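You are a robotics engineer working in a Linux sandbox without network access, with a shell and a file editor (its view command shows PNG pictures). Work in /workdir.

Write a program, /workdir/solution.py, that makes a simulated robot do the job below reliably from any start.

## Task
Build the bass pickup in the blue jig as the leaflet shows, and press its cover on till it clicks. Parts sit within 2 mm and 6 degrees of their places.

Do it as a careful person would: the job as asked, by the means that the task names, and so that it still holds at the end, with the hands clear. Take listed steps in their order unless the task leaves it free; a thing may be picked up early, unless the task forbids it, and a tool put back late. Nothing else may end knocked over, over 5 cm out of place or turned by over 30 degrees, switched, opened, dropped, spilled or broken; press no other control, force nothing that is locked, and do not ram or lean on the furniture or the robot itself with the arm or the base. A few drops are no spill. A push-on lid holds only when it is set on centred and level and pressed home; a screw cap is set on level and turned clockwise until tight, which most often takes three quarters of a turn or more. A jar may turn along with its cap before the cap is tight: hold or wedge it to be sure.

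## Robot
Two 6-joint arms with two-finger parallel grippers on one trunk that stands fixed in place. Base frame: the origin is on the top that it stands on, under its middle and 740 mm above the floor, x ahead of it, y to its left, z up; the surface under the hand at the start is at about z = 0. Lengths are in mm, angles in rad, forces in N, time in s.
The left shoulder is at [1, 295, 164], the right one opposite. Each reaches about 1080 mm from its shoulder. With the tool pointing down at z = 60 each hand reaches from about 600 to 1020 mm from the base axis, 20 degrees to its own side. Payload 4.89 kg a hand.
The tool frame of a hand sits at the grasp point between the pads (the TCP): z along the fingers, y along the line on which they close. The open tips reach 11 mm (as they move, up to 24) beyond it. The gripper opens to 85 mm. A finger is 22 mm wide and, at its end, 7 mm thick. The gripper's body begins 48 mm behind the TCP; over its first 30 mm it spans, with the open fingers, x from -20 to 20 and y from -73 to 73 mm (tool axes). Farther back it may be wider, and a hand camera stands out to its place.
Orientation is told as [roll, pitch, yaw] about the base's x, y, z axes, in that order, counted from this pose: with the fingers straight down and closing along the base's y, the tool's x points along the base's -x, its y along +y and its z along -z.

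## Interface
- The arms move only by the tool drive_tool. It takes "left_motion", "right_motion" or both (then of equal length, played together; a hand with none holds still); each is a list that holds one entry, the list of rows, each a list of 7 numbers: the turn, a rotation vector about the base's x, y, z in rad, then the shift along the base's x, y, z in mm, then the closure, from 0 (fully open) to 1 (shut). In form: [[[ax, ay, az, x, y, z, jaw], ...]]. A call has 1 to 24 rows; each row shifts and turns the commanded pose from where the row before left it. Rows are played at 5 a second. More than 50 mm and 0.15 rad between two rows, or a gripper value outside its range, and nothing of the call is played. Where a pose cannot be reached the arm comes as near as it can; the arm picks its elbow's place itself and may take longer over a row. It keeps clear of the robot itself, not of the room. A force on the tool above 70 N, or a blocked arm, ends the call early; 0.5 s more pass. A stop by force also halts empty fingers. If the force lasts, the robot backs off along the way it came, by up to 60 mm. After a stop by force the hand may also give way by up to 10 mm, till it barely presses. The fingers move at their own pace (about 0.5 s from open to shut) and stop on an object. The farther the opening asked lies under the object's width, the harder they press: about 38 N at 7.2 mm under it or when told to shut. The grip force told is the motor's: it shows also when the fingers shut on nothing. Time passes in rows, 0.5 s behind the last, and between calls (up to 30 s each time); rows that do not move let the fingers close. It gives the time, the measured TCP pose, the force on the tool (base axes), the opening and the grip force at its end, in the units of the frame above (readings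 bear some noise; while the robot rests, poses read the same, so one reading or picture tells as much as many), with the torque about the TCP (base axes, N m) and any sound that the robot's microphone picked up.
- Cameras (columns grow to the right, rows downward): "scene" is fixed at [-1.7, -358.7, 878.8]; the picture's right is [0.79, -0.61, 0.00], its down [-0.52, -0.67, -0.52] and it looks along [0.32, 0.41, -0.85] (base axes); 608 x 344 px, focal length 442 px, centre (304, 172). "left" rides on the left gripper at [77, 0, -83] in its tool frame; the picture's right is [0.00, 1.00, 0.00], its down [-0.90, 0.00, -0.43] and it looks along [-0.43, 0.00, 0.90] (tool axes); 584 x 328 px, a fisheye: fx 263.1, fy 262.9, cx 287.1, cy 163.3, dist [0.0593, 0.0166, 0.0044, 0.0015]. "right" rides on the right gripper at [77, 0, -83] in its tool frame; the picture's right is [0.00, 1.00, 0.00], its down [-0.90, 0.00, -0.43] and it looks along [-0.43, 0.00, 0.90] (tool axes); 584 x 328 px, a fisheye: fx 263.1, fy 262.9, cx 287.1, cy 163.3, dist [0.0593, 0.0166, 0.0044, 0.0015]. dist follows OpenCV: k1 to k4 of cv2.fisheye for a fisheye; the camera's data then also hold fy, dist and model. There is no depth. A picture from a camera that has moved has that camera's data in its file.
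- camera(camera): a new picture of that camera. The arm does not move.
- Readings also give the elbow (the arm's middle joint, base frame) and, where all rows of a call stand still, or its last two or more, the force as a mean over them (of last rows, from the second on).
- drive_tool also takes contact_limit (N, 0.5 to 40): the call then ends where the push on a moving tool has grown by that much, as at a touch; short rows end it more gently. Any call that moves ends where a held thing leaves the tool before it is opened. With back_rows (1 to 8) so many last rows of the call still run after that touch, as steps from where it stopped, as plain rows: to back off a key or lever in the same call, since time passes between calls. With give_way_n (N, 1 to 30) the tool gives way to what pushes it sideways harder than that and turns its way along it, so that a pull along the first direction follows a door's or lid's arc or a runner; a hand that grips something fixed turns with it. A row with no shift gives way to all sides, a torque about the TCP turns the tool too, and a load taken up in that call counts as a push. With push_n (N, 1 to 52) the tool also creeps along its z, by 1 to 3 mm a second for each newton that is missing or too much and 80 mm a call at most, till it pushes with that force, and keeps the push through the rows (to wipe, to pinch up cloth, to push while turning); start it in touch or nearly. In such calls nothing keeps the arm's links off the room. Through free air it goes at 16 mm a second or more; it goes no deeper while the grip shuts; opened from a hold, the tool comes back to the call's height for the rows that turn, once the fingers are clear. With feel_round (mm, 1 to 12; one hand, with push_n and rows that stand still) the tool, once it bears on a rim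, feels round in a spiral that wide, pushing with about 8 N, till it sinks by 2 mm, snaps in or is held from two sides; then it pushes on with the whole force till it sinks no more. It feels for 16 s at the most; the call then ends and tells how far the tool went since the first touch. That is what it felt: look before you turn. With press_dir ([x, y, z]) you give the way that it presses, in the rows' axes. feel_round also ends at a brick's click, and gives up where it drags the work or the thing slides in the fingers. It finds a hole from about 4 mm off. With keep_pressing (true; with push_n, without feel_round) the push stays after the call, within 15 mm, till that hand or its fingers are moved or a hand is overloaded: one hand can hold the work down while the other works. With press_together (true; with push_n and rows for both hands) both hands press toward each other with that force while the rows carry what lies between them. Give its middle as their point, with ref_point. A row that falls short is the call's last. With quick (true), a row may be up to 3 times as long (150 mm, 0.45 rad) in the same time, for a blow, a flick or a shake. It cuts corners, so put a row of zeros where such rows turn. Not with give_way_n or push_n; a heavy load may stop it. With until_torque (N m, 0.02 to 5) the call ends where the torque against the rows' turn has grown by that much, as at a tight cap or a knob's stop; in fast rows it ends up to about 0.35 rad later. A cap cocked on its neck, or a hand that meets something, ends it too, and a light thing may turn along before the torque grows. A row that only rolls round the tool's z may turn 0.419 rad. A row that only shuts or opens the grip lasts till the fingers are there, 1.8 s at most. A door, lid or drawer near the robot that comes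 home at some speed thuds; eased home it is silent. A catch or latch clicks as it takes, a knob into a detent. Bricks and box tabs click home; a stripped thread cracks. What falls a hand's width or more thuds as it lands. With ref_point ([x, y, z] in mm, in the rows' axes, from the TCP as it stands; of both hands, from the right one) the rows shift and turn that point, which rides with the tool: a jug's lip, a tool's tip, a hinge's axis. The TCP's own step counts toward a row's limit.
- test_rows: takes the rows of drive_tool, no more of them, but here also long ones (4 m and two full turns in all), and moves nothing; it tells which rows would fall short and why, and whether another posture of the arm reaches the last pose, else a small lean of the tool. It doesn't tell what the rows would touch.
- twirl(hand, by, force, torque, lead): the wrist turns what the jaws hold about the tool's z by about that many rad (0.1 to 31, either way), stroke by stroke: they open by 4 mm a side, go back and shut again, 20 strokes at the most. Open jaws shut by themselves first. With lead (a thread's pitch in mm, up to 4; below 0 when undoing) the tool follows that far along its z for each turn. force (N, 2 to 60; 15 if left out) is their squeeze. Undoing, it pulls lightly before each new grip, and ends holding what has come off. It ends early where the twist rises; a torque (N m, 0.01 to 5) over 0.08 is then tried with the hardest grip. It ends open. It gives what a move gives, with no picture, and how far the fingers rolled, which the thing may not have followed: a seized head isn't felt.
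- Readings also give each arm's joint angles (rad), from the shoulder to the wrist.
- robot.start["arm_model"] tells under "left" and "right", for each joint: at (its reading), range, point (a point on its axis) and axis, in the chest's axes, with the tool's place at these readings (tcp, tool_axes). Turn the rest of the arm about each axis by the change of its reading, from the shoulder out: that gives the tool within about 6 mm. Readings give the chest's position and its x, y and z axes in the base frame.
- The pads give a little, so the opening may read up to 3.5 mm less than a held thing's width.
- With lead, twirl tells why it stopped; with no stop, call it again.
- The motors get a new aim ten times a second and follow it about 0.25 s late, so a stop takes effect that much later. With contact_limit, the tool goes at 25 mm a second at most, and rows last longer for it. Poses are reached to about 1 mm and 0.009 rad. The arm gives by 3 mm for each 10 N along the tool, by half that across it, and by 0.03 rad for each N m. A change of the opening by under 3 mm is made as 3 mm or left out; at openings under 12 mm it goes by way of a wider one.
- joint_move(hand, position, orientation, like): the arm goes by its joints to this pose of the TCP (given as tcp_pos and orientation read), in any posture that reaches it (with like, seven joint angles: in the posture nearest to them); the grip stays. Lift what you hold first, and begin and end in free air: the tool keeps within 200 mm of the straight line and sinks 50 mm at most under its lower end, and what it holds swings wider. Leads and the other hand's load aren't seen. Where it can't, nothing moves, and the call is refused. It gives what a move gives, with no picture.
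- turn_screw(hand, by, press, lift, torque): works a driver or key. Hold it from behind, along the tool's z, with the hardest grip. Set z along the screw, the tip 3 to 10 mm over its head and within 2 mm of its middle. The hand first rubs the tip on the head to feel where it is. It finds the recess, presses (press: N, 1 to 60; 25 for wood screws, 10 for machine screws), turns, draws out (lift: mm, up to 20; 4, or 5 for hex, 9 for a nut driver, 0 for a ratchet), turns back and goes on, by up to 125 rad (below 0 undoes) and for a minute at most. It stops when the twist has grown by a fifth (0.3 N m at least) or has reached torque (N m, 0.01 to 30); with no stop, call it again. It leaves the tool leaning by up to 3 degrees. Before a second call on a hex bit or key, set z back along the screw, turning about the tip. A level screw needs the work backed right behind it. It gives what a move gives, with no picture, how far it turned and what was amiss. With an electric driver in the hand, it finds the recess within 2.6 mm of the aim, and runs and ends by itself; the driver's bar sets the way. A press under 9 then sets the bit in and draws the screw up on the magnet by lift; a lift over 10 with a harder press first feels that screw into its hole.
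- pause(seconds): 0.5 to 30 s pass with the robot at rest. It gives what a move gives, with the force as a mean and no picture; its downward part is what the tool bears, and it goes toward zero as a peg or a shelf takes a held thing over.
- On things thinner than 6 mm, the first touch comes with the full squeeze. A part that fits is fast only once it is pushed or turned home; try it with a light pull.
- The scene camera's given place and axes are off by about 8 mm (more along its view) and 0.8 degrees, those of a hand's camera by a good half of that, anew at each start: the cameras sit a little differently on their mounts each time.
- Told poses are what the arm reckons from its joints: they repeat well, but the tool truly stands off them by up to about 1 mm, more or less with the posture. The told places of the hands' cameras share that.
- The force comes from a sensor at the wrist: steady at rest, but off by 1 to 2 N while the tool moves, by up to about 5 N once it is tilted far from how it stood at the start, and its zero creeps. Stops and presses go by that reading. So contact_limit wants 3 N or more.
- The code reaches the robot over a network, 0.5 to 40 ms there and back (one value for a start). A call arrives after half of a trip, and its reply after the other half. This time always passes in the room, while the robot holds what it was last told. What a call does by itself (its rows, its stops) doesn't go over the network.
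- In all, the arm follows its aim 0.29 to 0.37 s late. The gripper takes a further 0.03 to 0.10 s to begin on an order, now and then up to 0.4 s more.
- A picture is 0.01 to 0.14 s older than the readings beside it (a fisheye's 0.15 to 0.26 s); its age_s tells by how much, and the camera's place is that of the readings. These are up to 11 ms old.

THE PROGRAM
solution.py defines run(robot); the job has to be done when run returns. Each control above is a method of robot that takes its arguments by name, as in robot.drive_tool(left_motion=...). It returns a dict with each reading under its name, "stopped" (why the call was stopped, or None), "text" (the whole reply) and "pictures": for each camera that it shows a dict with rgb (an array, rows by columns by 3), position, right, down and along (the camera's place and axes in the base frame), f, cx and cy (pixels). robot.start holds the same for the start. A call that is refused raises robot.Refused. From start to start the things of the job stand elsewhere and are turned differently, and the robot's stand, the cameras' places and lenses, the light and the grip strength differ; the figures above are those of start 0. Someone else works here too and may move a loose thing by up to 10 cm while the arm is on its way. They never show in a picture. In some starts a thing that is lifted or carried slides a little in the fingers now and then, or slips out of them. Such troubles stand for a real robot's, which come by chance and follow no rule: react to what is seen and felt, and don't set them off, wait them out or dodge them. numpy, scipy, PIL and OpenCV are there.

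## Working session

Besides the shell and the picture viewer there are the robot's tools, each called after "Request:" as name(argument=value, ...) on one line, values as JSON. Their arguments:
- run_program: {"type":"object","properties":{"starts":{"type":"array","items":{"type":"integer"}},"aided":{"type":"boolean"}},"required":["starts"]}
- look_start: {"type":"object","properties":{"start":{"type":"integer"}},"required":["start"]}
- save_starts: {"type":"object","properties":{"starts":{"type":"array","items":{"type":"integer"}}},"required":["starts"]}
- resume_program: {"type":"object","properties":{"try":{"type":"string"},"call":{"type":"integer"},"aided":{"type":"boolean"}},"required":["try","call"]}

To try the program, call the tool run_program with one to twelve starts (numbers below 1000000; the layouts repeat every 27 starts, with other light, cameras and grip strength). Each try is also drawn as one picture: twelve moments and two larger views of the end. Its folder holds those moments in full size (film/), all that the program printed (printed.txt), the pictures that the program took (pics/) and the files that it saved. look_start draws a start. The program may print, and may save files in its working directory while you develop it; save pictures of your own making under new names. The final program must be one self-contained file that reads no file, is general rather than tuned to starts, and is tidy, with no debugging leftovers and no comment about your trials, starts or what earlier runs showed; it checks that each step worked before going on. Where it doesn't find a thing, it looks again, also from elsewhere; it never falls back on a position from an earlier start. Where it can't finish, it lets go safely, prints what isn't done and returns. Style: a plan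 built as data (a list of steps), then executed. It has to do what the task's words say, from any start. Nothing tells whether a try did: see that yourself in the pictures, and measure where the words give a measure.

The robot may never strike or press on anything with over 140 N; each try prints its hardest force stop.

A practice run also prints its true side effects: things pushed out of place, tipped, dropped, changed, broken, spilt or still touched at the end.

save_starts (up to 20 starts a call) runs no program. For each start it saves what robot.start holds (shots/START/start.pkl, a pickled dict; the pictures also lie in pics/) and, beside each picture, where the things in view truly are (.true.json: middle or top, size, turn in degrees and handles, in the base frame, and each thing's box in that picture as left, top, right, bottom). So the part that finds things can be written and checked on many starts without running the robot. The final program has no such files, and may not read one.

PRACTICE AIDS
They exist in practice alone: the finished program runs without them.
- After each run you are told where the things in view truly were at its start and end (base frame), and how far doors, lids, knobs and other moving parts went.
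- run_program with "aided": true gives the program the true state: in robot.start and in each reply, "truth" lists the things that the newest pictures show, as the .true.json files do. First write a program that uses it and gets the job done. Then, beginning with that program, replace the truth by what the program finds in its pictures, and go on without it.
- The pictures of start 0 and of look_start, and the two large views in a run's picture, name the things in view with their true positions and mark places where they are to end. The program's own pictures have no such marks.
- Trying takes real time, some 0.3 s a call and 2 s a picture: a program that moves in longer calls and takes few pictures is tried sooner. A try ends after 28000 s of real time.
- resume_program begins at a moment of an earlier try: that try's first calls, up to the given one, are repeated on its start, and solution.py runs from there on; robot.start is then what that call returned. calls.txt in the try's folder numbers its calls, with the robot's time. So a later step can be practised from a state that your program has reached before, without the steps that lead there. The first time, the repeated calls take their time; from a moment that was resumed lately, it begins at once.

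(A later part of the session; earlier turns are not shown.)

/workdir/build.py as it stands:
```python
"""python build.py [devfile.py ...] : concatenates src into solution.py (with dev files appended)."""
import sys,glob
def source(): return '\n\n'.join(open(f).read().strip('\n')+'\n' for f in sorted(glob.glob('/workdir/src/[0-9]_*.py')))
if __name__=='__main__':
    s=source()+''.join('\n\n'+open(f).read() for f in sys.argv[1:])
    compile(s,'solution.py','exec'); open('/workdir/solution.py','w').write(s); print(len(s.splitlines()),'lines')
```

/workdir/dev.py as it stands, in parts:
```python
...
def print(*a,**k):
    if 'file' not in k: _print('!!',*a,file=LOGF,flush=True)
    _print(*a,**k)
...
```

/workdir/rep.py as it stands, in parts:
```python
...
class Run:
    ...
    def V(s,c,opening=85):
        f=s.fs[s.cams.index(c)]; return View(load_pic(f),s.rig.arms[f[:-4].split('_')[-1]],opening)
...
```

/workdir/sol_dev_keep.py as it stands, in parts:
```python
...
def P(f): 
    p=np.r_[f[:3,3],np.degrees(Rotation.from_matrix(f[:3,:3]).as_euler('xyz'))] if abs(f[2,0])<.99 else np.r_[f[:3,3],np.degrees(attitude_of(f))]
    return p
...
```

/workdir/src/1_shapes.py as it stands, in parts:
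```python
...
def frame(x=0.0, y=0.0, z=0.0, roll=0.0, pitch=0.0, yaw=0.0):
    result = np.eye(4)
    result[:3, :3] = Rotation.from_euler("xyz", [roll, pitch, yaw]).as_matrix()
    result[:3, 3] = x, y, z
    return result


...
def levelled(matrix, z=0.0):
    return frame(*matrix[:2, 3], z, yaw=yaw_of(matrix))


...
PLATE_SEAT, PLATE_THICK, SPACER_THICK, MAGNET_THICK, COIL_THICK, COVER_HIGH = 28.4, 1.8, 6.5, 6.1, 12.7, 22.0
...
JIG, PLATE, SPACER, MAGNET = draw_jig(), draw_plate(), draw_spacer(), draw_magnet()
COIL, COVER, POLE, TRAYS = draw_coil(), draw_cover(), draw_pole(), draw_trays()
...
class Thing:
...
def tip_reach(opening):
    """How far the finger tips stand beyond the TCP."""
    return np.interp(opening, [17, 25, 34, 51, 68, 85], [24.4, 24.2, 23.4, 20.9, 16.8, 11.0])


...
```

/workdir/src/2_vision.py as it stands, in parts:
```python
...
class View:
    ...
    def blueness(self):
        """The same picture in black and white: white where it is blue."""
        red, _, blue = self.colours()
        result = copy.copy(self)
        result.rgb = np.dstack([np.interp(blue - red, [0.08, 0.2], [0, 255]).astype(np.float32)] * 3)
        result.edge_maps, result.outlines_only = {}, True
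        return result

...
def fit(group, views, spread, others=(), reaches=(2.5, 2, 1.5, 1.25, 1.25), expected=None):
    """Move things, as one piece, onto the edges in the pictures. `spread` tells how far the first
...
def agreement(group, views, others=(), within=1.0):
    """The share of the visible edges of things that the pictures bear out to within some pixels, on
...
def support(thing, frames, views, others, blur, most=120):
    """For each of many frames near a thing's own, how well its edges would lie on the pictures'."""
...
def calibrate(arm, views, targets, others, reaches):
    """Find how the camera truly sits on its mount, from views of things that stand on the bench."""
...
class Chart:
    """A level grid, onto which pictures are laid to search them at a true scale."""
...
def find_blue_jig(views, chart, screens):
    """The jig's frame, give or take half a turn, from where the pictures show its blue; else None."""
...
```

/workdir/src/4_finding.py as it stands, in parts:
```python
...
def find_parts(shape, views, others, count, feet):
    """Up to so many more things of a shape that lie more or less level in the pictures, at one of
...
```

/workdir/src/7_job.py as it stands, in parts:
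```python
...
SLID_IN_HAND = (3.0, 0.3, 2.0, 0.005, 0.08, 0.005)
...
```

View /workdir/v/216.png

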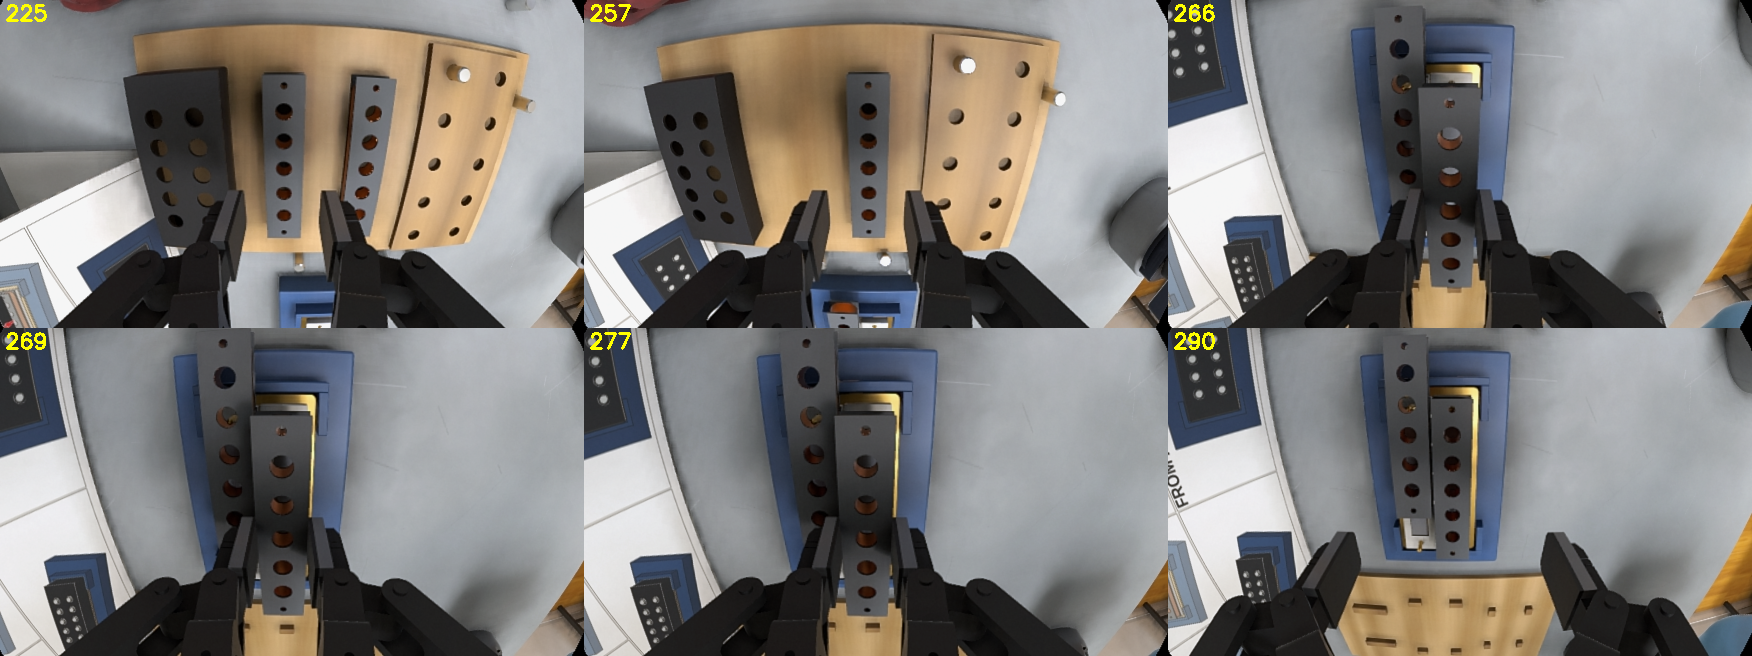

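```bash
cd /workdir && export OMP_NUM_THREADS=1 OPENBLAS_NUM_THREADS=1 && cat dev.py | head -150; cat offrun.py | head -60; cat runs/033_start216/printed.txt | head -30
```

```text
# ---- development hooks
import pickle, time, io, os, glob, traceback, base64, zlib
np.set_printoptions(suppress=True,precision=2,linewidth=200)
ARMED=[]; STEP=[0]; LOGF=open('log.txt','w'); NCALL=[0]; VLOG=[]; TRUTH=[None]; LASTPIC=[None]
def say(*a): print(*a,file=LOGF,flush=True)
SHAPES={s.name:s for s in (JIG,PLATE,SPACER,MAGNET,COIL,COVER,POLE,TRAYS,FURNITURE,LEAFLET,BENCH_TOP,TRUNK,ARM_FOOT)}
class Spy:
    def __init__(s,r): s.r=r; s.start=r.start; s.Refused=r.Refused
    def __getattr__(s,n):
        def f(**k):
            let_go=False
            if n=='drive_tool' and ARMED and ARMED[0].arm.held:
                key=ARMED[0].arm.name+'_motion'; rows=[list(r) for r in k[key][0]]
                if ARMED[1]<0.2*len(rows)+0.3 and 'push_n' not in k:
                    r=min(int(ARMED[1]/0.2),len(rows)-1); jaw=rows[0][6]; rows=rows[:r+3]
                    for row in rows[r:]: row[6]=max(jaw-18/85,0)
                    k={key:[rows]}; let_go=True; say(' DROP at row',r); ARMED.clear()
                else: ARMED[1]-=0.2*len(rows)+0.5
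            elif n=='drive_tool': ARMED.clear()
            NCALL[0]+=1; rep=getattr(s.r,n)(**k)
            if let_go:
                NCALL[0]+=1; rep=dict(s.r.drive_tool(**{key:[[[0,0,0,0,0,0,jaw]]]})); rep['stopped']='it left the tool (practice)'
            if n=='camera': LASTPIC[0]=rep['pictures'][k['camera']]
            if rep.get('truth'): TRUTH[0]=rep['truth']
            if n=='drive_tool':
                h='left' if 'left_motion' in k else 'right'; rows=np.array(k[h+'_motion'][0]); o=' '.join(f'{a[:2]}={b}' for a,b in k.items() if 'motion' not in a)
                extra=[l for l in rep['text'].splitlines() if not l.startswith(('time','left_','right_','chest','stopped in','right joints','left joints'))]
                say(f'   #{NCALL[0]} {h[0]} n{len(rows)} d',rows[:,3:6].sum(0),o or '','->',np.array(rep[h+'_tcp_pos']),(np.array(rep[h+'_orientation'])*1000).round().astype(int),'F',np.array(rep[h+'_contact_force']),'w',rep[h+'_width'],('STOP' if "row's line" in rep['stopped'] else rep['stopped']) if rep['stopped'] else '',extra or '')
            if n=='test_rows' and 'short' in rep['text']: say('   test:',rep['text'][:200])
            return rep
        return f
class Pk(pickle.Pickler):
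    def persistent_id(s,o):
        if isinstance(o,Shape) and SHAPES.get(o.name) is o: return 'S'+o.name
        if isinstance(o,Spy): return 'robot'
        if isinstance(o,type) and o.__name__ in('Job','Scout','Rig','Arm','Thing','Shape','View'): return 'C'+o.__name__
def save_state(job,name):
    views=job.views; rd=job.rig.reading; job.rig.reading={k:v for k,v in rd.items() if k!='pictures'}
    job.views=[]
    for v in views:
        w=copy.copy(v); w.rgb=cv2.imencode('.jpg',v.rgb.astype(np.uint8),[1,97])[1]; w.edge_maps={}; w.__dict__.pop('cloth',0); job.views.append(w)
    try:
        def flat(o): return o
        with open(name,'wb') as f: DevPk(f).dump(job)
    finally: job.views=views; job.rig.reading=rd
def _make(name,d):
    o=object.__new__(globals()[name]); return o
class DevPk(Pk):
    def reducer_override(s,o):
        if type(o).__name__ in('Job','Scout','Rig','Arm','Thing','Shape','View') and not isinstance(o,type):
            return (object.__new__,(type(o),),o.__dict__)
        return NotImplemented
def load_state(data,robot):
    class U(pickle.Unpickler):
        def persistent_load(s,p): return robot if p=='robot' else SHAPES[p[1:]] if p[0]=='S' else globals()[p[1:]]
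    job=U(io.BytesIO(data)).load()
    for v in job.views: v.rgb=cv2.imdecode(v.rgb,1).astype(np.float32)
    return job
def draw(view,things,name,scale=2):
    im=cv2.resize(view.rgb.clip(0,255).astype(np.uint8),None,fx=scale,fy=scale,interpolation=cv2.INTER_CUBIC)
    for t in things:
        if len(t.shape.edges):
            e,pl=visible_edges(t,view,things)
            if len(e):
                for p in view.project(apply(pl,e[:,:3])): cv2.circle(im,tuple(int(x) for x in np.round((p+.5)*scale-.5)),0,(255,0,255) if t.shape is not POLE else (0,255,0),-1)
    cv2.imwrite(name,im[...,::-1],[1,90])
def wrap_method(cls,name,after):
    old=getattr(cls,name)
    def f(self,*a,**k):
        r=old(self,*a,**k); after(self,r,*a); return r
    setattr(cls,name,f)
def P(f): 
    p=np.r_[f[:3,3],np.degrees(Rotation.from_matrix(f[:3,:3]).as_euler('xyz'))] if abs(f[2,0])<.99 else np.r_[f[:3,3],np.degrees(attitude_of(f))]
    return p
def snap(job,tag):
    v=job.views[-1]; draw(v,job.screens(),f'o{NCALL[0]:03d}_{tag}.jpg')
    VLOG.append(dict(pic={**LASTPIC[0],'rgb':cv2.imencode('.jpg',np.asarray(LASTPIC[0]['rgb'],np.uint8),[1,97])[1]},call=NCALL[0],tag=tag,opening=job.rig.width(job.arm),arm=job.arm.name,mount=job.arm.mount,grip=job.arm.grip,things=[(t.shape.name,t.frame,t is job.arm.held,t in job.built.values()) for t in job.rig.loose if t.shape.name!='cloth']))
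def a_sight(job,r,step,*a):
    v=job.views[-1]; o=job.screens(); snap(job,'sight')
    say(f' sight #{NCALL[0]} grip',P(job.arm.grip),'ag',round(agreement([job.arm.held],[v],o),2),'jig',P(job.built['jig'].frame),round(agreement(list(job.built.values()),[v],o),2),'off seat',P(inv(job.seat_of(step))@job.arm.held.frame))
wrap_method(Job,'sight',a_sight)
def a_look(job,r): job.views=[r]
wrap_method(Scout,'look',a_look)
wrap_method(Job,'feel_top',lambda job,r,*a: say(' feel_top',round(r,2)))
def a_confirm(job,r,thing):
    snap(job,'confirm'); say(f' confirm #{NCALL[0]}',thing.shape.name,r,P(thing.frame),round(agreement([thing],job.views[-1:],job.screens(thing)),2))
wrap_method(Job,'confirm',a_confirm)
def a_check(job,r,step,thing):
    snap(job,'seat'); say(f' seat #{NCALL[0]}',r,P(inv(job.seat_of(step))@thing.frame),0 if thing.shape is POLE else round(agreement([thing],job.views[-1:],job.screens(thing),1.75),2))
wrap_method(Job,'looks_seated',a_check)
PROUD=[0]
def a_creep(rig,r,arm,*a): PROUD[1:]=[rig.pose(arm)[2]]
wrap_method(Rig,'creep',a_creep)
def a_tamp(job,r,step): PROUD[0]=PROUD[1]-(job.seat_of(step)[2,3]+step.shape.face[0,2]+tip_reach(TAMP_OPENINGS.get(step.shape,0.0)))
wrap_method(Job,'tamp',a_tamp)
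wrap_method(Job,'tamp',lambda job,r,step: say(' tamp',r,round(PROUD[0],2)))
def a_watch(job,r):
    if getattr(job,'slide',None): say(' slide?',np.round(job.slide[:2],2),P(job.slide[2]),'taken',P(job.arm.taken)); job.slide=None
wrap_method(Job,'watch_grip',a_watch)
def a_insert(job,r,step,aside):
    s=job.seat_poses(step)[0]; e=job.rig.pose(job.arm)-s
    say(' insert',r,aside,'err',job.seat_of(step)[:3,:3].T@e[:3],np.degrees(e[3:]),'lowest',job.lowest(s))
wrap_method(Job,'insert',a_insert)
wrap_method(Job,'go_to_grasp',lambda job,r,thing,*a: say(' grasp',job.arm.name,'at',P(thing.frame),*(('cost',round(r.cost,1),P(r.hand),r.width,r.opening,r.direct) if r else ('NONE',))))
wrap_method(Job,'inspect',lambda job,r,pole,*a: say(' inspect',round(r,2),len(pole.views),P(pole.frame)))
wrap_method(Job,'search',lambda job,r,shape,point: say(' search',shape.name,point,'missing',job.missing(shape),[P(t.frame) for t in job.stock(shape)][-1:]))
wrap_method(Job,'set_down',lambda job,r: say(' set_down',P(frame(*job.arm.aim))))
def a_survey(job,r):
    say('mount',P(job.arm.mount))
    for t in job.rig.loose: say('  ',t.shape.name,P(t.frame))
    say('bench',P(job.rig.bench.frame),'cloth',[np.r_[c.shape.low,c.shape.high].round() for c in job.rig.cloth])
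wrap_method(Job,'survey',a_survey)
_print=print
def print(*a,**k):
    if 'file' not in k: _print('!!',*a,file=LOGF,flush=True)
    _print(*a,**k)
_build=Job.build
def build(job,step):
    k=PLAN.index(step)
    STEP[0]=k
    if k>=STOP_AT: raise SystemExit
    if SAVE: save_state(job,f'state{k:02d}.pkl')
    say(f'== {k} {step.name} after call {NCALL[0]} t={job.rig.reading["time"]} cpu={time.process_time():.0f}')
    return _build(job,step)
Job.build=build
STOP_AT=99; SAVE=True; RESUME=None; ASIDE={}; DROP={}
wrap_method(Job,'gauge_pole',lambda job,r: say(' gauge shift',P(job.arm.grip)-P(job.arm.taken)))
_insert=Job.insert
def insert(job,step,aside):
    k=PLAN.index(step)
    if k in ASIDE: aside=ASIDE.pop(k); say(' INJECT aside',aside)
    return _insert(job,step,aside)
Job.insert=insert
def a_hold(job,r,*a):
    if STEP[0] in DROP: ARMED[:]=[job,DROP.pop(STEP[0])]
wrap_method(Job,'hold',a_hold)
wrap_method(Job,'review',lambda job,r,shape: say(' review',shape.name,'missing',job.missing(shape),'poles missing',job.missing(POLE)))
def a_seek(job,r,shape,*a):
    if shape is not POLE and job.stock(shape) and a[0]:
        t=job.stock(shape)[-1]; say(' seek',shape.name,'missing',job.missing(shape),'tumbled' if t.shape is not shape else '',P(t.frame),round(agreement([t],views_of(t,a[0]),job.screens(t)),2))
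wrap_method(Job,'seek',a_seek)
wrap_method(Job,'drag',lambda job,r,thing,way: say(' drag from',P(thing.frame),'by',way))
DROPS=(0,0)
_run=run
def run(robot):
    spy=Spy(robot)
    rnd=np.random.default_rng(int(abs(np.sum(robot.start['right_tcp_pos'])*10+np.sum(robot.start['left_tcp_pos'])*70)))
    for k in [*rnd.choice([0,1,2,3,4,5,6,17],DROPS[0],replace=False),*rnd.choice(np.arange(7,17),DROPS[1],replace=False)]: DROP[int(k)]=round(rnd.uniform(1,6),1)
    say('DROP',DROP)
    try:
from off import *
SH.update({'pole piece':POLE})
def load_v(folder):
    """views of a dev run with the things as the program believed them"""
    L=pickle.load(open(folder+'/vlog.pkl','rb'))
    st=pickle.load(open('shots/0/start.pkl','rb'))
    st['pictures']={c:load_pic(f'{folder}/pics/000_{c}.png') for c in('left','right','scene')} if glob.glob(folder+'/pics/000_left.png') else st['pictures']
    return L,st
def view_of(folder,e,rig):
    if 'pic' in e:
        arm=copy.copy(rig.arms[e['arm']]); arm.mount=e['mount']; p=dict(e['pic']); p['rgb']=cv2.imdecode(p['rgb'],1); v=View(p,arm,e['opening'])
        T=[Thing(SH[n],f) for n,f,h,b in e['things']]
        for t,(n,f,h,b) in zip(T,e['things']): t.held,t.built=h,b
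        return v,T
    cams=[int(l.split()[0]) for l in open(folder+'/calls.txt') if 'camera' in l]
    f=[x for x in sorted(glob.glob(folder+'/pics/*.png')) if '/000_' not in x][cams.index(e['call'])]
    arm=copy.copy(rig.arms[e['arm']]); arm.mount=e['mount']
    v=View(load_pic(f),arm,e['opening'])
    T=[Thing(SH[n],f) for n,f,h,b in e['things']]
    for t,(n,f,h,b) in zip(T,e['things']): t.held,t.built=h,b
    return v,T
def P(f): return np.r_[f[:3,3],np.degrees(Rotation.from_matrix(f[:3,:3]).as_euler('xyz'))]
far pole piece 2: the pole piece did not go in
far pole piece 2: the pole piece did not go in
far pole piece 2: the pole piece did not go in
far pole piece 3: the pole piece did not go in
far pole piece 4: the pole piece did not go in
far pole piece 4: the pole piece did not go in
far pole piece 4: the pole piece did not go in
far pole piece 4: the pole piece did not go in
far pole piece 4: the pole piece did not go in
far pole piece 4: the pole piece did not go in
far pole piece 4: the pole piece did not go in
far pole piece 4: the pole piece did not go in
far pole piece 4: the pole piece did not go in
far pole piece 4: the pole piece did not go in
far pole piece 4: the pole piece did not go in
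far pole piece 4: the pole piece did not go in
far pole piece 4: the pole piece did not go in
far pole piece 4: the pole piece did not go in
Stopped: the far pole piece 4 could not be fitted
Not done: far pole piece 4, far pole piece 5, near pole piece 1, near pole piece 2, near pole piece 3, near pole piece 4, near pole piece 5, cover
```

```bash
cd /workdir && cat src/1_shapes.py && cat src/5_grips.py
```

```text
"""Build the bass pickup in its blue jig, in the order of the leaflet, and click its cover on.

Parts are found by fitting their drawings to the edges in the hand cameras' pictures. PLAN, at the
end of this file, lists the steps; each is carried out and checked before the next one begins.

Lengths are in mm and angles in rad. A frame is a 4 x 4 matrix; a pose is the six numbers x, y, z,
roll, pitch, yaw. A part's frame lies in the middle of its underside, x along it and z up. A hand's
frame lies at the TCP with z up the fingers, y along their closing line and the camera toward -x.
"""
import contextlib
import copy
import functools
import itertools
import re
from collections import namedtuple
from dataclasses import dataclass

import cv2
import numpy as np
from numpy.linalg import inv, norm
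from scipy import ndimage
from scipy.spatial.transform import Rotation


class Trouble(Exception):
    """Something did not work out; the step that met it may look again and retry."""


class Stuck(Exception):
    """The job cannot go on."""


# ---------------------------------------------------------------- frames

def frame(x=0.0, y=0.0, z=0.0, roll=0.0, pitch=0.0, yaw=0.0):
    result = np.eye(4)
    result[:3, :3] = Rotation.from_euler("xyz", [roll, pitch, yaw]).as_matrix()
    result[:3, 3] = x, y, z
    return result


def wrap(angle, period=2 * np.pi):
    return (angle + period / 2) % period - period / 2


def pose_of(matrix, near_yaw=0.0):
    roll, pitch, yaw = Rotation.from_matrix(matrix[:3, :3]).as_euler("xyz")
    return np.r_[matrix[:3, 3], roll, pitch, near_yaw + wrap(yaw - near_yaw)]


def yaw_of(matrix):
    return np.arctan2(matrix[1, 0], matrix[0, 0])


def tilt_of(matrix):
    return np.arccos(np.clip(matrix[2, 2], -1, 1))


def levelled(matrix, z=0.0):
    return frame(*matrix[:2, 3], z, yaw=yaw_of(matrix))


def apply(matrix, points):
    """Points (n, 3) carried by one frame or by a stack of frames."""
    return np.asarray(points, float) @ np.swapaxes(matrix[..., :3, :3], -1, -2) + matrix[..., None, :3, 3]


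def spot(matrix, point):
    return apply(matrix, [point])[0]


def nudge(step):
    """The frame (or stack of frames) of a shift and a rotation vector."""
    step = np.asarray(step, float)
    result = np.zeros(step.shape[:-1] + (4, 4))
    result[..., :3, :3] = Rotation.from_rotvec(step[..., 3:]).as_matrix()
    result[..., :3, 3] = step[..., :3]
    result[..., 3, 3] = 1
    return result


def step_between(first, second):
    """The shift and rotation vector that lead from one frame to another, in the first one's axes."""
    change = inv(first) @ second
    return np.r_[change[:3, 3], Rotation.from_matrix(change[:3, :3]).as_rotvec()]


def unit(vectors):
    return vectors / (norm(vectors, axis=-1, keepdims=True) + 1e-12)


def raised(pose, by):
    return pose + [0, 0, by, 0, 0, 0]


# ---------------------------------------------------------------- drawings of the things

TRAY_TOP, RACK_TOP, BLOCK_TOP = 8.0, 12.5, 14.5
PLATE_SEAT, PLATE_THICK, SPACER_THICK, MAGNET_THICK, COIL_THICK, COVER_HIGH = 28.4, 1.8, 6.5, 6.1, 12.7, 22.0
PIN_X, PIN_TOP, PIN_RADIUS, ROW_Y, POLE_PITCH = 51.0, 20.5, 1.3, 12.5, 18.0
POLE_RADIUS, POLE_LONG, POLE_BEVEL = 4.75, 19.0, 0.7
POLE_XS = POLE_PITCH * np.arange(-2, 3)
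SIDES = (-1, 1)
RACK_HOLES = np.array([(x, -205 + 32 * k) for x in (-105, -65) for k in range(-2, 3)], float)


def box(x, y, z):
    """A box from its three spans, each a pair of ends or half a width."""
    return np.array([(-span, span) if np.isscalar(span) else sorted(span) for span in (x, y, z)], float).T


def samples(points, directions):
    """Rows of a point, the edge's direction there and a weight: the samples of one edge err alike,
    so that many count for little more than a few."""
    return np.c_[points, directions, np.full(len(points), 1 / (0.25 + 0.12 * len(points)))]


def line(start, end, spacing=2.5, trim=1.5):
    """The samples of a straight edge, short of its ends."""
    start, end = np.array(start, float), np.array(end, float)
    length = norm(end - start)
    along = (end - start) / length
    steps = np.linspace(trim, length - trim, max(2, round(length / spacing)))
    return samples(start + steps[:, None] * along, np.tile(along, (len(steps), 1)))


def rim(solid, z, spacing=2.5, trim=1.5):
    """The samples of the four edges of a box at a height."""
    (x0, y0, _), (x1, y1, _) = solid
    corners = [(x0, y0, z), (x1, y0, z), (x1, y1, z), (x0, y1, z)]
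    return np.vstack([line(corners[k - 1], corners[k], spacing, trim) for k in range(4)])


def ring(x, y, z, radius, count, arc=(0, 2 * np.pi)):
    """The samples of a level circle, or of an arc of it."""
    turn = arc[0] + (np.arange(count) + 0.5) * (arc[1] - arc[0]) / count
    outward = np.c_[np.cos(turn), np.sin(turn), np.zeros(count)]
    return samples((x, y, z) + radius * outward, np.cross((0, 0, 1), outward))


@dataclass(eq=False)
class Shape:
    name: str
    boxes: list             # what it fills, to tell what it hides and what would touch it
    edges: list = ()        # samples of the edges that show in a picture
    face: list = ()         # lines on its top that show its own colour
    holes: list = ()        # the mouths of its holes for pole pieces
    round: bool = False     # a cylinder about z, whose edges are drawn as seen from +x and above
    kind: object = None     # the usual drawing of the same part

    def __post_init__(self):
        self.boxes, self.kind = np.array(self.boxes), self.kind or self
        self.edges = np.vstack(self.edges) if len(self.edges) else np.zeros((0, 7))
        self.face = np.vstack(self.face)[:, :3] if len(self.face) else np.zeros((0, 3))
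        self.low, self.high = self.boxes[:, 0].min(0), self.boxes[:, 1].max(0)


def draw_jig():
    base, pad, top = box(85.1, 50.1, (0, 20)), box(49.9, 18.7, (20, 26.7)), 32.5
    boxes, edges = [base, pad], [rim(base, 20, 3.5, 3), rim(base, 0, 5, 3), rim(pad, pad[1, 2], 4)]
    for end in SIDES:
        boxes.append(box((63.3 * end, 67.7 * end), 34.6, (20, top)))
        edges += [line((63.3 * end, -30.1, z), (63.3 * end, 30.1, z)) for z in (20.5, top)]
        edges.append(line((67.7 * end, -34.6, top), (67.7 * end, 34.6, top), 4))
        for side in SIDES:
            boxes.append(box((40.6 * end, 63.3 * end), (30.1 * side, 34.6 * side), (20, top)))
            edges += [line((40.6 * end, y * side, z), (63.3 * end, y * side, z), 3)
                      for y in (30.1, 34.6) for z in (20.2, top)]
    return Shape("jig", boxes, edges, [rim(box(77, 43, 0), 20, 12)])


def draw_plate():
    sheet = box(62, 29, (0, PLATE_THICK))
    pin = box(PIN_RADIUS, PIN_RADIUS, (0, PIN_TOP))
    pins = [pin + (PIN_X * end, ROW_Y * side, 0) for end in SIDES for side in SIDES]
    return Shape("baseplate", [sheet] + pins, [rim(sheet, PLATE_THICK, 2, 3)],
                 [rim(box(42, y, 0), PLATE_THICK, 8) for y in (8, 22)])


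def draw_spacer():
    top = SPACER_THICK
    whole, slot = box(57, 12, (0, top)), box(44.6, 6.5, (0, top))
    boxes = [box(57, (6.5 * side, 12 * side), (0, top)) for side in SIDES]
    boxes += [box((44.6 * end, 57 * end), 12, (0, top)) for end in SIDES]
    edges = [rim(whole, top), rim(whole, 0, 4), rim(slot, top), rim(slot, 0, 4)]
    edges += [ring(PIN_X * end, 0, top, 1.7, 10) for end in SIDES]
    return Shape("spacer", boxes, edges, [rim(box(47, 9.2, 0), top, 5)])


def draw_magnet():
    top = MAGNET_THICK
    return Shape("magnet", [box(44, 6, (0, top))], [rim(box(44, 5.8, 0), top, 1.7)], [rim(box(40, 2, 0), top, 5)])


def draw_coil():
    top = COIL_THICK
    whole = box(57, 12, (0, top))
    edges = [rim(whole, top)] + [ring(x, 0, top, 4.8, 16) for x in POLE_XS]
    edges += [ring(PIN_X * end, 0, top, 1.55, 8) for end in SIDES]
    return Shape("coil", [whole], edges, [rim(box(46, 8.5, 0), top, 5)], [(x, 0, top) for x in POLE_XS])


def draw_cover():
    whole = box(61.2, 28.3, (0, COVER_HIGH))
    edges = [rim(whole, COVER_HIGH), rim(whole, 0, 4)]
    edges += [ring(x, ROW_Y * side, COVER_HIGH, 5.45, 12) for x in POLE_XS for side in SIDES]
    return Shape("cover", [whole], edges, [rim(box(50, y, 0), COVER_HIGH, 8) for y in (2, 23)])


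def draw_tumbled(shape):
    """A flat part with the edges that show when it leans or stands on its side."""
    edges, (x, y, top) = [shape.edges], shape.high
    if shape in (MAGNET, COIL):
        edges.append(shape.edges * [1, 1, -1, 1, 1, 1, 1] + [0, 0, top, 0, 0, 0, 0])
    if shape in (MAGNET, SPACER, COVER):
        edges += [line((x * end, y * side, 0), (x * end, y * side, top), 1.5, 1) for end in SIDES for side in SIDES]
    return Shape(shape.name, shape.boxes, edges, [shape.face], kind=shape)


def draw_pole(outline_only=False):
    """Unlike the other parts, a pole piece has its frame in its very middle."""
    half, radius, bevel = POLE_LONG / 2, POLE_RADIUS, POLE_BEVEL
    top = (8, (np.pi - 1.1, np.pi + 1.1)) if outline_only else (20,)
    edges = [ring(0, 0, half - bevel / 2, radius - bevel / 2, *top),
             ring(0, 0, bevel / 2 - half, radius - bevel / 2, 8, (-1.3, 1.3))]
    edges += [line((0, radius * side, -half), (0, radius * side, half), 2.2, 2) for side in SIDES]
    return Shape("pole piece", [box(radius, radius, half)], edges, [ring(0, 0, half, 2, 6)], round=True)


def draw_trays():
    """Both trays, in the bench's frame: midway between them, x away from the robot."""
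    trays = [box(135, (120 * side, 290 * side), (-1, TRAY_TOP)) for side in SIDES]
    rack = box((-122, -48), (-284, -126), (0, RACK_TOP))
    edges = [rim(tray, z, 6, 4) for tray in trays for z in (0, TRAY_TOP)]
    edges += [rim(rack, z, 6, 4) for z in (TRAY_TOP, RACK_TOP)]
    edges += [ring(x, y, RACK_TOP, 5.0, 12) for x, y in RACK_HOLES]
    return Shape("trays", trays + [rack], edges, holes=[(x, y, RACK_TOP) for x, y in RACK_HOLES])


JIG, PLATE, SPACER, MAGNET = draw_jig(), draw_plate(), draw_spacer(), draw_magnet()
COIL, COVER, POLE, TRAYS = draw_coil(), draw_cover(), draw_pole(), draw_trays()
POLE_OUTLINE = draw_pole(outline_only=True)
TUMBLED = {shape: draw_tumbled(shape) for shape in (PLATE, SPACER, MAGNET, COIL, COVER)}

# What stands round the trays, in the bench's frame: the wall, its shelf on brackets, the cabinet, the leaflet.
BRACKETS = [box((x, 385), (y - 10, y + 10), (z, 545)) for y in (-419, 243) for x, z in ((280, 480), (340, 410))]
FURNITURE = Shape("furniture", [box((385, 500), 1200, (0, 1200)), box((140, 500), 1200, (545, 640)), *BRACKETS,
                                box((-600, 115), (-1200, -690), (0, 290))])
LEAFLET = Shape("leaflet", [box((0, 200), 214, (0, 320))])
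LEAFLET_FRAME = frame(x=137, pitch=0.5)
BENCH_TOP = Shape("bench", [box(2000, 2000, (-50, 0))])
TRUNK = Shape("trunk", [box((-100, 70), 50, (0, 135))])
ARM_FOOT = Shape("arm's foot", [box(x, y, (0, 90)) for x, y in ((76, 30), (58, 58), (30, 76))])


@dataclass(eq=False)
class Thing:
    shape: Shape
    frame: np.ndarray
    views: list = ()        # close pictures of it where it is now

    @property
    def position(self):
        return self.frame[:3, 3]


def width_of(shape):
    return shape.high[1] - shape.low[1]


def tip_reach(opening):
    """How far the finger tips stand beyond the TCP."""
    return np.interp(opening, [17, 25, 34, 51, 68, 85], [24.4, 24.2, 23.4, 20.9, 16.8, 11.0])


def finger_boxes(opening):
    half, tip = opening / 2, -tip_reach(opening)
    sections = [(11, (half, half + 7.2), (tip, tip + 38)),
                (8, (half + 7, half + 12.7), (tip + 4.5, tip + 38)),
                (8, (half + 7, half + 16), (tip + 24, tip + 38)),
                (20, (max(half - 10, 6), half + 24), (tip + 38, tip + 52)),
                (20, (6, half + 36), (tip + 52, 48)),
                (20, (0, half + 36), (48, 60))]
    return [box(x, np.array(y) * side, z) for x, y, z in sections for side in SIDES]


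@functools.cache
def swept_tips(width, opening, spacing=4):
    """Points on the ends of the fingers, both at an opening and shut to a width."""
    points = skin(finger_boxes(width)[:4] + finger_boxes(opening)[:4], spacing)
    return points[points[:, 2] < 0]


@functools.cache
def hand_skin(opening):
    """Points on a hand, its camera and its wrist."""
    fingers = finger_boxes(opening)
    body = [box(20, 64 + opening / 9, (48, 90)), box(40, 42, (78, 150)), box((-104, -40), 24, (70, 120))]
    return np.vstack([skin(fingers[:2], 4), skin(fingers[2:6], 7), skin(fingers[6:] + body, 14),
                      skin([box(42, 42, (150, 280))], 30)])


def skin(boxes, spacing):
    """Points spread over the faces of boxes."""
    points = []
    for low, high in boxes:
        ticks = [np.linspace(a, b, int(np.ceil((b - a) / spacing)) + 1) for a, b in zip(low, high)]
        grid = np.stack(np.meshgrid(*ticks), -1).reshape(-1, 3)
        points.append(grid[((grid == low) | (grid == high)).any(1)])
    return np.vstack(points)


def face_outlines(boxes):
    """A loop of points round each face of boxes."""
    corners = [(0, 0), (0, 1), (1, 1), (1, 0)]
    square = np.vstack([np.linspace(corners[k - 1], corners[k], 12) for k in range(4)])
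    cube = np.array([np.insert(square, axis, end, 1) for axis in range(3) for end in (0, 1)])
    return np.vstack([low + cube * (high - low) for low, high in boxes])


def gaps(points, things, limit=30.0):
    """For each point the distance to the nearest thing, below zero inside one, `limit` at most."""
    result = np.full(len(points), limit)
    for thing in things:
        local = apply(inv(thing.frame), points)
        near = np.flatnonzero(((local > thing.shape.low - limit) & (local < thing.shape.high + limit)).all(1))
        for start in range(0, len(near), 3000):
            some, boxes = near[start:start + 3000], thing.shape.boxes
            low, high = local[some].min(0) - limit, local[some].max(0) + limit
            boxes = boxes[((boxes[:, 0] < high) & (boxes[:, 1] > low)).all(1)]
            out = np.maximum(boxes[:, 0] - local[some, None], local[some, None] - boxes[:, 1])
            distance = norm(np.maximum(out, 0), axis=2) + np.minimum(out.max(2), 0)
            result[some] = np.minimum(result[some], distance.min(1, initial=limit))
    return result


def hidden(points, eye, things):
    """Which points lie behind one of the things, seen from the eye."""
    result = np.zeros(len(points), bool)
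    for thing in things:
        back = inv(thing.frame)
        start = apply(back, points)[:, None]
        way = spot(back, eye) - start
        way[abs(way) < 1e-9] = 1e-9
        first = (thing.shape.boxes[:, 0] + 0.2 - start) / way
        second = (thing.shape.boxes[:, 1] - 0.2 - start) / way
        enter, leave = np.minimum(first, second).max(2), np.maximum(first, second).min(2)
        result |= ((enter < leave) & (leave > 0) & (enter < 1)).any(1)
    return result


# ---------------------------------------------------------------- choosing grips

# `direct` tells whether a part so held may go straight to its seat.
Grasp = namedtuple("Grasp", "cost hand width opening direct")
HOVER = 45.0            # how far short of a thing the hand stops to look at it
GRIP_DEPTHS = {PLATE: (5.0, 4.0, 3.3), SPACER: (4.5, 3.0), MAGNET: (4.0, 2.8), COIL: (5.0,), COVER: (11.0, 7.0)}
HALF_TURNS = (np.eye(4), frame(yaw=np.pi))
POLE_REACH = tip_reach(2 * POLE_RADIUS)
STEEPEST = 1.1          # how far the hand leans to take a lying pole piece by its end


def flat_grasps(thing):
    """Sets of ways to take a flat part across its width. It is held near its top, so that the
    fingers leave room for its neighbours in the jig. Where they cannot get under the baseplate's
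    thin edge, they take it by the two pins at one of its ends. A part that stands on its side is
    taken across its thickness, and one that leans may be taken from straight above."""
    kind, roll = thing.shape.kind, np.arctan2(thing.frame[2, 1], thing.frame[2, 2])
    top, wide, holds = kind.face[0, 2], width_of(kind), []
    asides = {end * aside for aside in (0, 6, 12, 20, 30, 40, 50) for end in SIDES if aside < kind.high[0]}
    if abs(roll) < 0.95:
        holds += [(2 * rank + abs(aside) / 5, frame(x=aside, z=top - depth), wide, abs(aside) <= 20)
                  for rank, depth in enumerate(GRIP_DEPTHS[kind]) for aside in asides]
    if kind is PLATE:
        holds += [(6, frame(x=(PIN_X - inward) * end, z=top + 4), 2 * (ROW_Y + PIN_RADIUS), True)
                  for end in SIDES for inward in (2, -3)]
    elif abs(roll) > 0.6:
        flank = frame(z=top / 2, roll=-np.sign(roll) * np.pi / 2)
        holds += [(14 - depth + abs(aside) / 5, flank @ frame(x=aside, z=wide / 2 - depth), top, False)
                  for depth in (6, 3.5) for aside in asides]
    if kind is not PLATE and 0.15 < abs(roll) < 0.95:
        sine, cosine = abs(np.sin(roll)), np.cos(roll)
        plumb = frame(z=top / 2, roll=-roll)
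        holds += [(18 - depth + abs(aside) / 5, plumb @ frame(x=aside, z=cosine * (top / 2 - depth) - sine * wide / 2),
                   wide * cosine + top * sine, False) for depth in (4, 2) for aside in asides]
    for (cost, tips, width, direct), turn in itertools.product(holds, HALF_TURNS):
        hand = thing.frame @ tips @ frame(z=tip_reach(width)) @ turn
        yield [Grasp(cost + (play < 8), hand, width, width + play, direct and thing.shape is kind)
               for play in (12, 6.5)]


def foot_room(x, z, slant):
    """How high the finger tips would stay over the bench if they stood a pole piece on it, whose
    middle lies at x and z from theirs. Nil at a slant at which the rest of the hand would not."""
    return (POLE_LONG / 2 - 11 * abs(np.sin(slant)) - x * np.sin(slant) - z * np.cos(slant)) * (-1.1 < slant < 0.62)


def pole_grasps(pole):
    """Sets of ways to take a pole piece, one for each attitude of the hand. Best is a grip from above
    on an upright one; next, one by which it can be stood up; last, one by which to lay it elsewhere:
    across it or by both its ends."""
    tilt, bearing = attitude_of(pole.frame)
    upright = tilt < 0.05
    x, z = (ticks.ravel() for ticks in np.meshgrid(np.arange(-16, 16.1), np.arange(-8, 4, 0.5)))
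    along = np.linspace(-POLE_LONG / 2, POLE_LONG / 2, 77)
    if upright:
        attitudes = itertools.product(np.arange(16) * np.pi / 8, (0, -0.2, 0.2, -0.42, 0.45, 0.7))
    else:
        attitudes = itertools.product((bearing, bearing + np.pi), np.arange(-0.6, STEEPEST + 0.05, 0.1))
    for yaw, pitch in attitudes:
        slant = wrap(tilt * np.cos(yaw - bearing) - pitch, np.pi)
        on_pad = (abs(x[:, None] + along * np.sin(slant)) < 10) & (z[:, None] + along * np.cos(slant) > 1)
        contact, foot = POLE_LONG * on_pad.mean(1), foot_room(x, z, slant)
        direct = upright & (abs(slant) < 0.25) & (foot > 10.5)
        costs = np.select([contact < 3, direct, foot > 2, contact > 6],
                          [np.inf, 6 * abs(slant) + abs(contact - 4.2) + 0.2 * abs(x) + 0.3 * (14 - foot).clip(0),
                           10 + 3 * abs(slant) + (6 - contact).clip(0) + (5 - foot).clip(0) + 0.1 * abs(x),
                           26 + 4 * abs(pitch) + 0.3 * (14 - contact).clip(0) + (3 - z).clip(0) + 0.1 * abs(x)], np.inf)
        attitude = frame(*pole.position, pitch=pitch, yaw=yaw)
        yield [Grasp(costs[k] + (play < 8), attitude @ nudge([-x[k], 0, POLE_REACH - z[k], 0, 0, 0]),
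                     2 * POLE_RADIUS, 2 * POLE_RADIUS + play, direct[k])
               for k in np.argsort(costs)[:30 if upright else 250] if costs[k] < np.inf for play in (11, 6.5)]
    for side, pitch in itertools.product(SIDES if tilt > 1.5 else (), (0, -0.25, 0.25, 0.5, 0.75)):
        attitude = frame(*pole.position, pitch=pitch, yaw=bearing + side * np.pi / 2)
        yield [Grasp(34 + 4 * abs(pitch) + 0.3 * abs(aside) + high + (play < 8),
                     attitude @ frame(x=aside, z=POLE_REACH + high - 3), POLE_LONG, POLE_LONG + play, False)
               for aside in (0, -4, 4, -8, 8) for high in (0, 1, 2) for play in (11, 6.5)]


def backed(pose, by):
    """A hand's pose drawn back along its fingers."""
    return np.r_[spot(frame(*pose), (0, 0, by)), pose[3:]]


def with_room(grasps, things, spacing):
    """Those of the grasps for which the ends of the fingers have room, the best first, each after its
    cost with regard to that room."""
    if not grasps:
        return []
    tips = [apply(grasp.hand, swept_tips(grasp.width, grasp.opening, spacing)) for grasp in grasps]
    rooms = np.minimum.reduceat(gaps(np.vstack(tips), things, 8.0), np.cumsum([0, *map(len, tips[:-1])]))
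    return sorted(((grasp.cost + 6 / (1 + room), grasp) for grasp, room in zip(grasps, rooms) if room > 0.4),
                  key=lambda item: item[0])


def roomy_grasps(thing, others):
    """Of each set of ways to take a thing, the best for which the hand has room."""
    def within(distance):
        return [other for other in others if gaps(thing.position[None], [other], distance)[0] < distance]

    near, close, found = within(330), within(90), []
    for grasps in pole_grasps(thing) if thing.shape is POLE else flat_grasps(thing):
        likely = [grasp for _, grasp in with_room(grasps, close, 12)[:60]]
        for cost, grasp in with_room(likely, close, 4)[:4]:
            points = hand_skin(grasp.opening)
            points = points[points[:, 2] > 9 - POLE_REACH]
            if gaps(apply(grasp.hand, np.vstack([points, points + [0, 0, HOVER / 2]])), near, 8.0).min() > 1:
                found.append(grasp._replace(cost=cost))
                break
    return found


def ways_out(thing, others, frames):
    """Level shifts along and between the axes of frames by which a thing can slide: first the
    shortest to where a hand has room for it, then those that lead farthest from other things."""
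    outline, passed = apply(thing.frame, skin(thing.shape.boxes, 6)), []
    allowed = np.minimum(gaps(outline, others), 0) - 1.2
    ways = [frame(yaw=yaw_of(each) + k * np.pi / 4)[:3, 0] for each in frames for k in range(8)]
    for length in range(15, 160, 10):
        ways = [way for way in ways
                if all((gaps(outline + (length - less) * way, others) > allowed).all() for less in (10, 5, 0))]
        for way in ways:
            if roomy_grasps(Thing(thing.shape, frame(*(length - 10) * way) @ thing.frame), others):
                yield length * way
            passed.append(length * way)
    beside = [other for other in others if other.shape is not BENCH_TOP]
    yield from sorted(passed, key=lambda way: -gaps(outline + way, beside).mean())


def touches(thing):
    """The frames of an upright hand whose shut finger tips would bear on a thing's top."""
    outline = apply(thing.frame, skin(thing.shape.boxes[:1] if thing.shape.kind is PLATE else thing.shape.boxes, 3))
    middle = (outline.min(0) + outline.max(0)) / 2
    for aside, turn in itertools.product((0, -4, 4, -7, 7), range(4)):
        hand = frame(*middle[:2], yaw=yaw_of(thing.frame)) @ frame(y=aside, yaw=(turn + 1) * np.pi / 2)
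        under = (abs(apply(inv(hand), outline)[:, :2]) < (10, 6)).all(1)
        if under.any():
            yield hand @ frame(z=outline[under, 2].max() + tip_reach(0))
```

```bash
cd /workdir && export OMP_NUM_THREADS=1 OPENBLAS_NUM_THREADS=1 && cat off.py | head -30; cat > t90.py <<'E'
from rep import *
R=Run('033_start216'); arm=R.rig.arms['right']
print(R.cams[:22])
v0=R.V(R.cams[0]); chart=Chart((330,0),(260,300),3)
place=find_blue_jig([v0],chart,[]); print(P(place))
views=[R.V(c) for c in R.cams[1:7]]
t=Thing(JIG,levelled(place))
calibrate(arm,[v.blueness() for v in views],[t],[],(24,20,16,12,8,6,5,5))
calibrate(arm,views,[t],[],(4,3,2.5,2,1.5,1.25))
print(P(t.frame),P(arm.mount),agreement([t],views))
pickle.dump((arm.mount,t.frame),open('c216.pkl','wb'))
# coil in the hover picture
v=R.V(225,36); print('hand',P(v.hand))
f=find_parts(COIL,[v],[],2,[8,0,14.5])
for c in f: print(P(c.frame),'in hand',P(inv(v.hand)@c.frame))
v=R.V(257,36); print('hand',P(v.hand))
f=find_parts(COIL,[v],[],2,[8,0,14.5])
for c in f: print(P(c.frame),'in hand',P(inv(v.hand)@c.frame))
for call in (234,236,239,241,266,269):
    v=R.V(call,23)
    base=frame(z=-tip_reach(24)+5-COIL_THICK)
    c=Thing(COIL,v.hand@base); a0=agreement([c],[v])
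    xs=np.arange(-50,50,1.0); ps=np.arange(-.2,.21,.02); zs=np.arange(-4,4.1,1)
    G=[(x,p,z) for x in xs for p in ps for z in zs]
    F=np.array([v.hand@frame(z=-tip_reach(24)+z,pitch=p)@frame(x=x,z=5-COIL_THICK) for x,p,z in G])
    m=support(c,F,[v],[],1.2); k=m.argmax(); c.frame=F[k]; fit([c],[v],SLID_IN_HAND)
    print(call,'hand',P(v.hand),'a0',round(a0,2),G[k],round(m[k],2),P(inv(v.hand)@c.frame),round(agreement([c],[v]),2))
E
python t90.py
```

```text
"""offline helpers"""
import pickle,json,glob,time,sys
import build
from PIL import Image
exec(build.source())
np.set_printoptions(suppress=True,precision=2,linewidth=160)
def load_pic(path):
    p=json.load(open(path[:-4]+'.json')); p['rgb']=np.array(Image.open(path).convert('RGB')); return p
class Fake:
    class Refused(Exception): pass
    def __init__(s,start):
        s.start=start; s.rd=dict(start); s.rd['text']=''; s.rd['stopped']=None
    def test_rows(s,**k): return {'text':''}
    def drive_tool(s,**k):
        for n in('left','right'):
            for r in k.get(n+'_motion',[[]])[0]:
                F=frame(*s.rd[n+'_tcp_pos'],*s.rd[n+'_orientation']); F[:3,3]+=r[3:6]; F[:3,:3]=Rotation.from_rotvec(r[:3]).as_matrix()@F[:3,:3]
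                p=pose_of(F); s.rd[n+'_tcp_pos']=p[:3]; s.rd[n+'_orientation']=p[3:]; s.rd[n+'_width']=85*(1-r[6])
        return dict(s.rd)
def truth(s):
    seen={}
    for c in ['scene','left','right']:
        for t in json.load(open(f'shots/{s}/pics/000_{c}.true.json'))['things']: seen[(t['name'],tuple(t['centre']))]=t
    return list(seen.values())
def load_run(folder):
    L=pickle.load(open(folder+'/log.pkl','rb')); st=L['start']
    st['pictures']={c:load_pic(f'{folder}/pics/000_{c}.png') for c in('left','right','scene')}
    rig=Rig(Fake(st)); files=[f for f in sorted(glob.glob(folder+'/pics/*.png')) if '/000_' not in f]
    views=[]
    for f,(tag,name,w) in zip(files,L['log']):
[7, 10, 13, 16, 20, 23, 26, 29, 32, 35, 38, 41, 44, 47, 50, 53, 56, 59, 62, 65, 69, 73]
[304.45 134.78   0.    -0.    -0.    89.73]
[310.31 135.09   0.01  -0.    -0.    90.02] [ 2.48  2.53  4.15 -0.3   0.02 -0.09] 0.9785942688553897
hand [355.87 -70.34  85.09  -0.14   0.23  90.17]
[355.33 -69.37   7.96   0.26  -0.16  90.04] in hand [  1.28   0.73 -77.12   0.4   -0.4   -0.13]
[303.39 -69.67   8.38  -0.1    0.21  90.12] in hand [  1.14  52.66 -76.58   0.04  -0.02  -0.05]
hand [303.26 -70.54  85.18  -0.81   0.1   89.94]
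[303.13 -69.82   8.27   0.2   -0.15  89.99] in hand [  0.85   1.21 -76.9    1.01  -0.25   0.05]
234 hand [323.57 136.06 102.08  -0.08   0.09  89.66] a0 0.12 (np.float64(-30.0), np.float64(-0.0200000000000001), np.float64(0.0)) 35.12 [-30.06   0.39 -32.21  -0.07  -1.03  -0.04] 0.75
236 hand [332.47 144.56 120.57  -0.09   0.09  89.67] a0 0.09 (np.float64(-30.0), np.float64(-0.0200000000000001), np.float64(0.0)) 34.84 [-30.04   0.4  -32.24  -0.07  -1.09  -0.04] 0.76
239 hand [324.38 130.5   87.56  -0.    -0.42  90.16] a0 0.09 (np.float64(-30.0), np.float64(-1.1102230246251565e-16), np.float64(0.0)) 31.59 [-29.96   0.37 -31.8   -0.06  -0.38  -0.06] 0.75
241 hand [333.22 139.03 104.97  -0.1   -0.57  90.17] a0 0.12 (np.float64(-30.0), np.float64(-0.0200000000000001), np.float64(0.0)) 36.26 [-29.99   0.38 -32.34  -0.07  -1.16   0.01] 0.78
266 hand [298.98 135.25 103.66   0.19   0.03  89.88] a0 0.59 (np.float64(1.0), np.float64(-1.1102230246251565e-16), np.float64(-1.0)) 41.6 [  1.05   0.31 -32.54  -0.06  -0.8   -0.01] 0.86
269 hand [299.02 135.17  87.68  -0.27   0.02  89.91] a0 0.59 (np.float64(2.0), np.float64(-0.0200000000000001), np.float64(-2.0)) 44.06 [  1.05   0.28 -32.36  -0.05  -0.45   0.01] 0.92
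```

```bash
cd /workdir && python - <<'E'
import glob,re,collections,numpy as np
D=collections.defaultdict(list); H=collections.defaultdict(list)
for f in sorted(glob.glob('runs/0[23]*/log.txt')):
    step=None
    for l in open(f):
        if l.startswith('== '): step=re.sub(r'(far|near) ','',' '.join(l.split(' after')[0].split()[2:]))
        if l.startswith(' seat #') and 'pole' not in step:
            D[step].append((float(l.split()[-1]),l.split()[2],f.split('/')[1],l.split()[1]))
        if l.startswith(' sight #') and 'pole' not in step:
            H[step].append(float(l.split(' ag ')[1].split()[0]))
for k,v in D.items():
    a=np.array([x[0] for x in v]); print(k,len(v),np.percentile(a,[0,1,5,25,50]).round(2)); print('   ',sorted(v)[:8])
for k,a in H.items(): print('held',k,len(a),np.percentile(a,[0,1,5,10,25,50]).round(2),(np.array(a)<.62).mean().round(2))
E
```

```text
spacer 104 [0.24 0.35 0.83 0.91 0.95]
    [(0.24, 'False', '031_start213', '#190'), (0.34, 'False', '029_start186', '#173'), (0.76, 'True', '032_start221', '#122'), (0.77, 'True', '021_start114', '#375'), (0.82, 'True', '029_start180', '#192'), (0.83, 'True', '028_start156', '#186'), (0.84, 'True', '022_start110', '#130'), (0.84, 'True', '028_start153', '#304')]
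baseplate 54 [0.17 0.57 0.93 0.96 0.98]
    [(0.17, 'False', '031_start197', '#98'), (0.93, 'True', '029_start166', '#104'), (0.93, 'True', '032_start201', '#106'), (0.93, 'True', '032_start234', '#153'), (0.95, 'True', '028_start156', '#130'), (0.95, 'True', '031_start197', '#142'), (0.96, 'True', '022_start124', '#95'), (0.96, 'True', '028_start139', '#124')]
magnet 99 [0.46 0.5  0.76 0.9  0.94]
    [(0.46, 'True', '032_start217', '#182'), (0.5, 'True', '029_start183', '#176'), (0.57, 'True', '029_start170', '#633'), (0.68, 'True', '022_start116', '#252'), (0.72, 'True', '031_start209', '#290'), (0.76, 'True', '029_start163', '#251'), (0.78, 'False', '028_start154', '#219'), (0.78, 'True', '028_start153', '#366')]
coil 91 [0.68 0.72 0.74 0.8  0.88]
    [(0.68, 'True', '029_start184', '#316'), (0.72, 'True', '028_start153', '#424'), (0.72, 'True', '032_start221', '#296'), (0.73, 'True', '031_start209', '#361'), (0.74, 'True', '028_start141', '#329'), (0.75, 'True', '022_start121', '#295'), (0.75, 'True', '031_start207', '#384'), (0.76, 'True', '029_start187', '#293')]
cover 41 [0.7  0.7  0.7  0.84 0.88]
    [(0.7, 'True', '022_start110', '#547'), (0.7, 'True', '028_start142', '#751'), (0.7, 'True', '029_start180', '#651'), (0.8, 'True', '028_start153', '#808'), (0.8, 'True', '031_start200', '#713'), (0.8, 'True', '032_start217', '#677'), (0.81, 'True', '022_start116', '#688'), (0.81, 'True', '022_start130', '#590')]
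held spacer 220 [0.62 0.68 0.74 0.82 0.87 0.9 ] 0.0
held baseplate 115 [0.13 0.14 0.19 0.23 0.44 0.92] 0.3
held magnet 190 [0.62 0.63 0.65 0.69 0.75 0.8 ] 0.0
held coil 201 [0.63 0.71 0.81 0.83 0.86 0.9 ] 0.0
held cover 82 [0.66 0.67 0.69 0.72 0.77 0.84] 0.0
```

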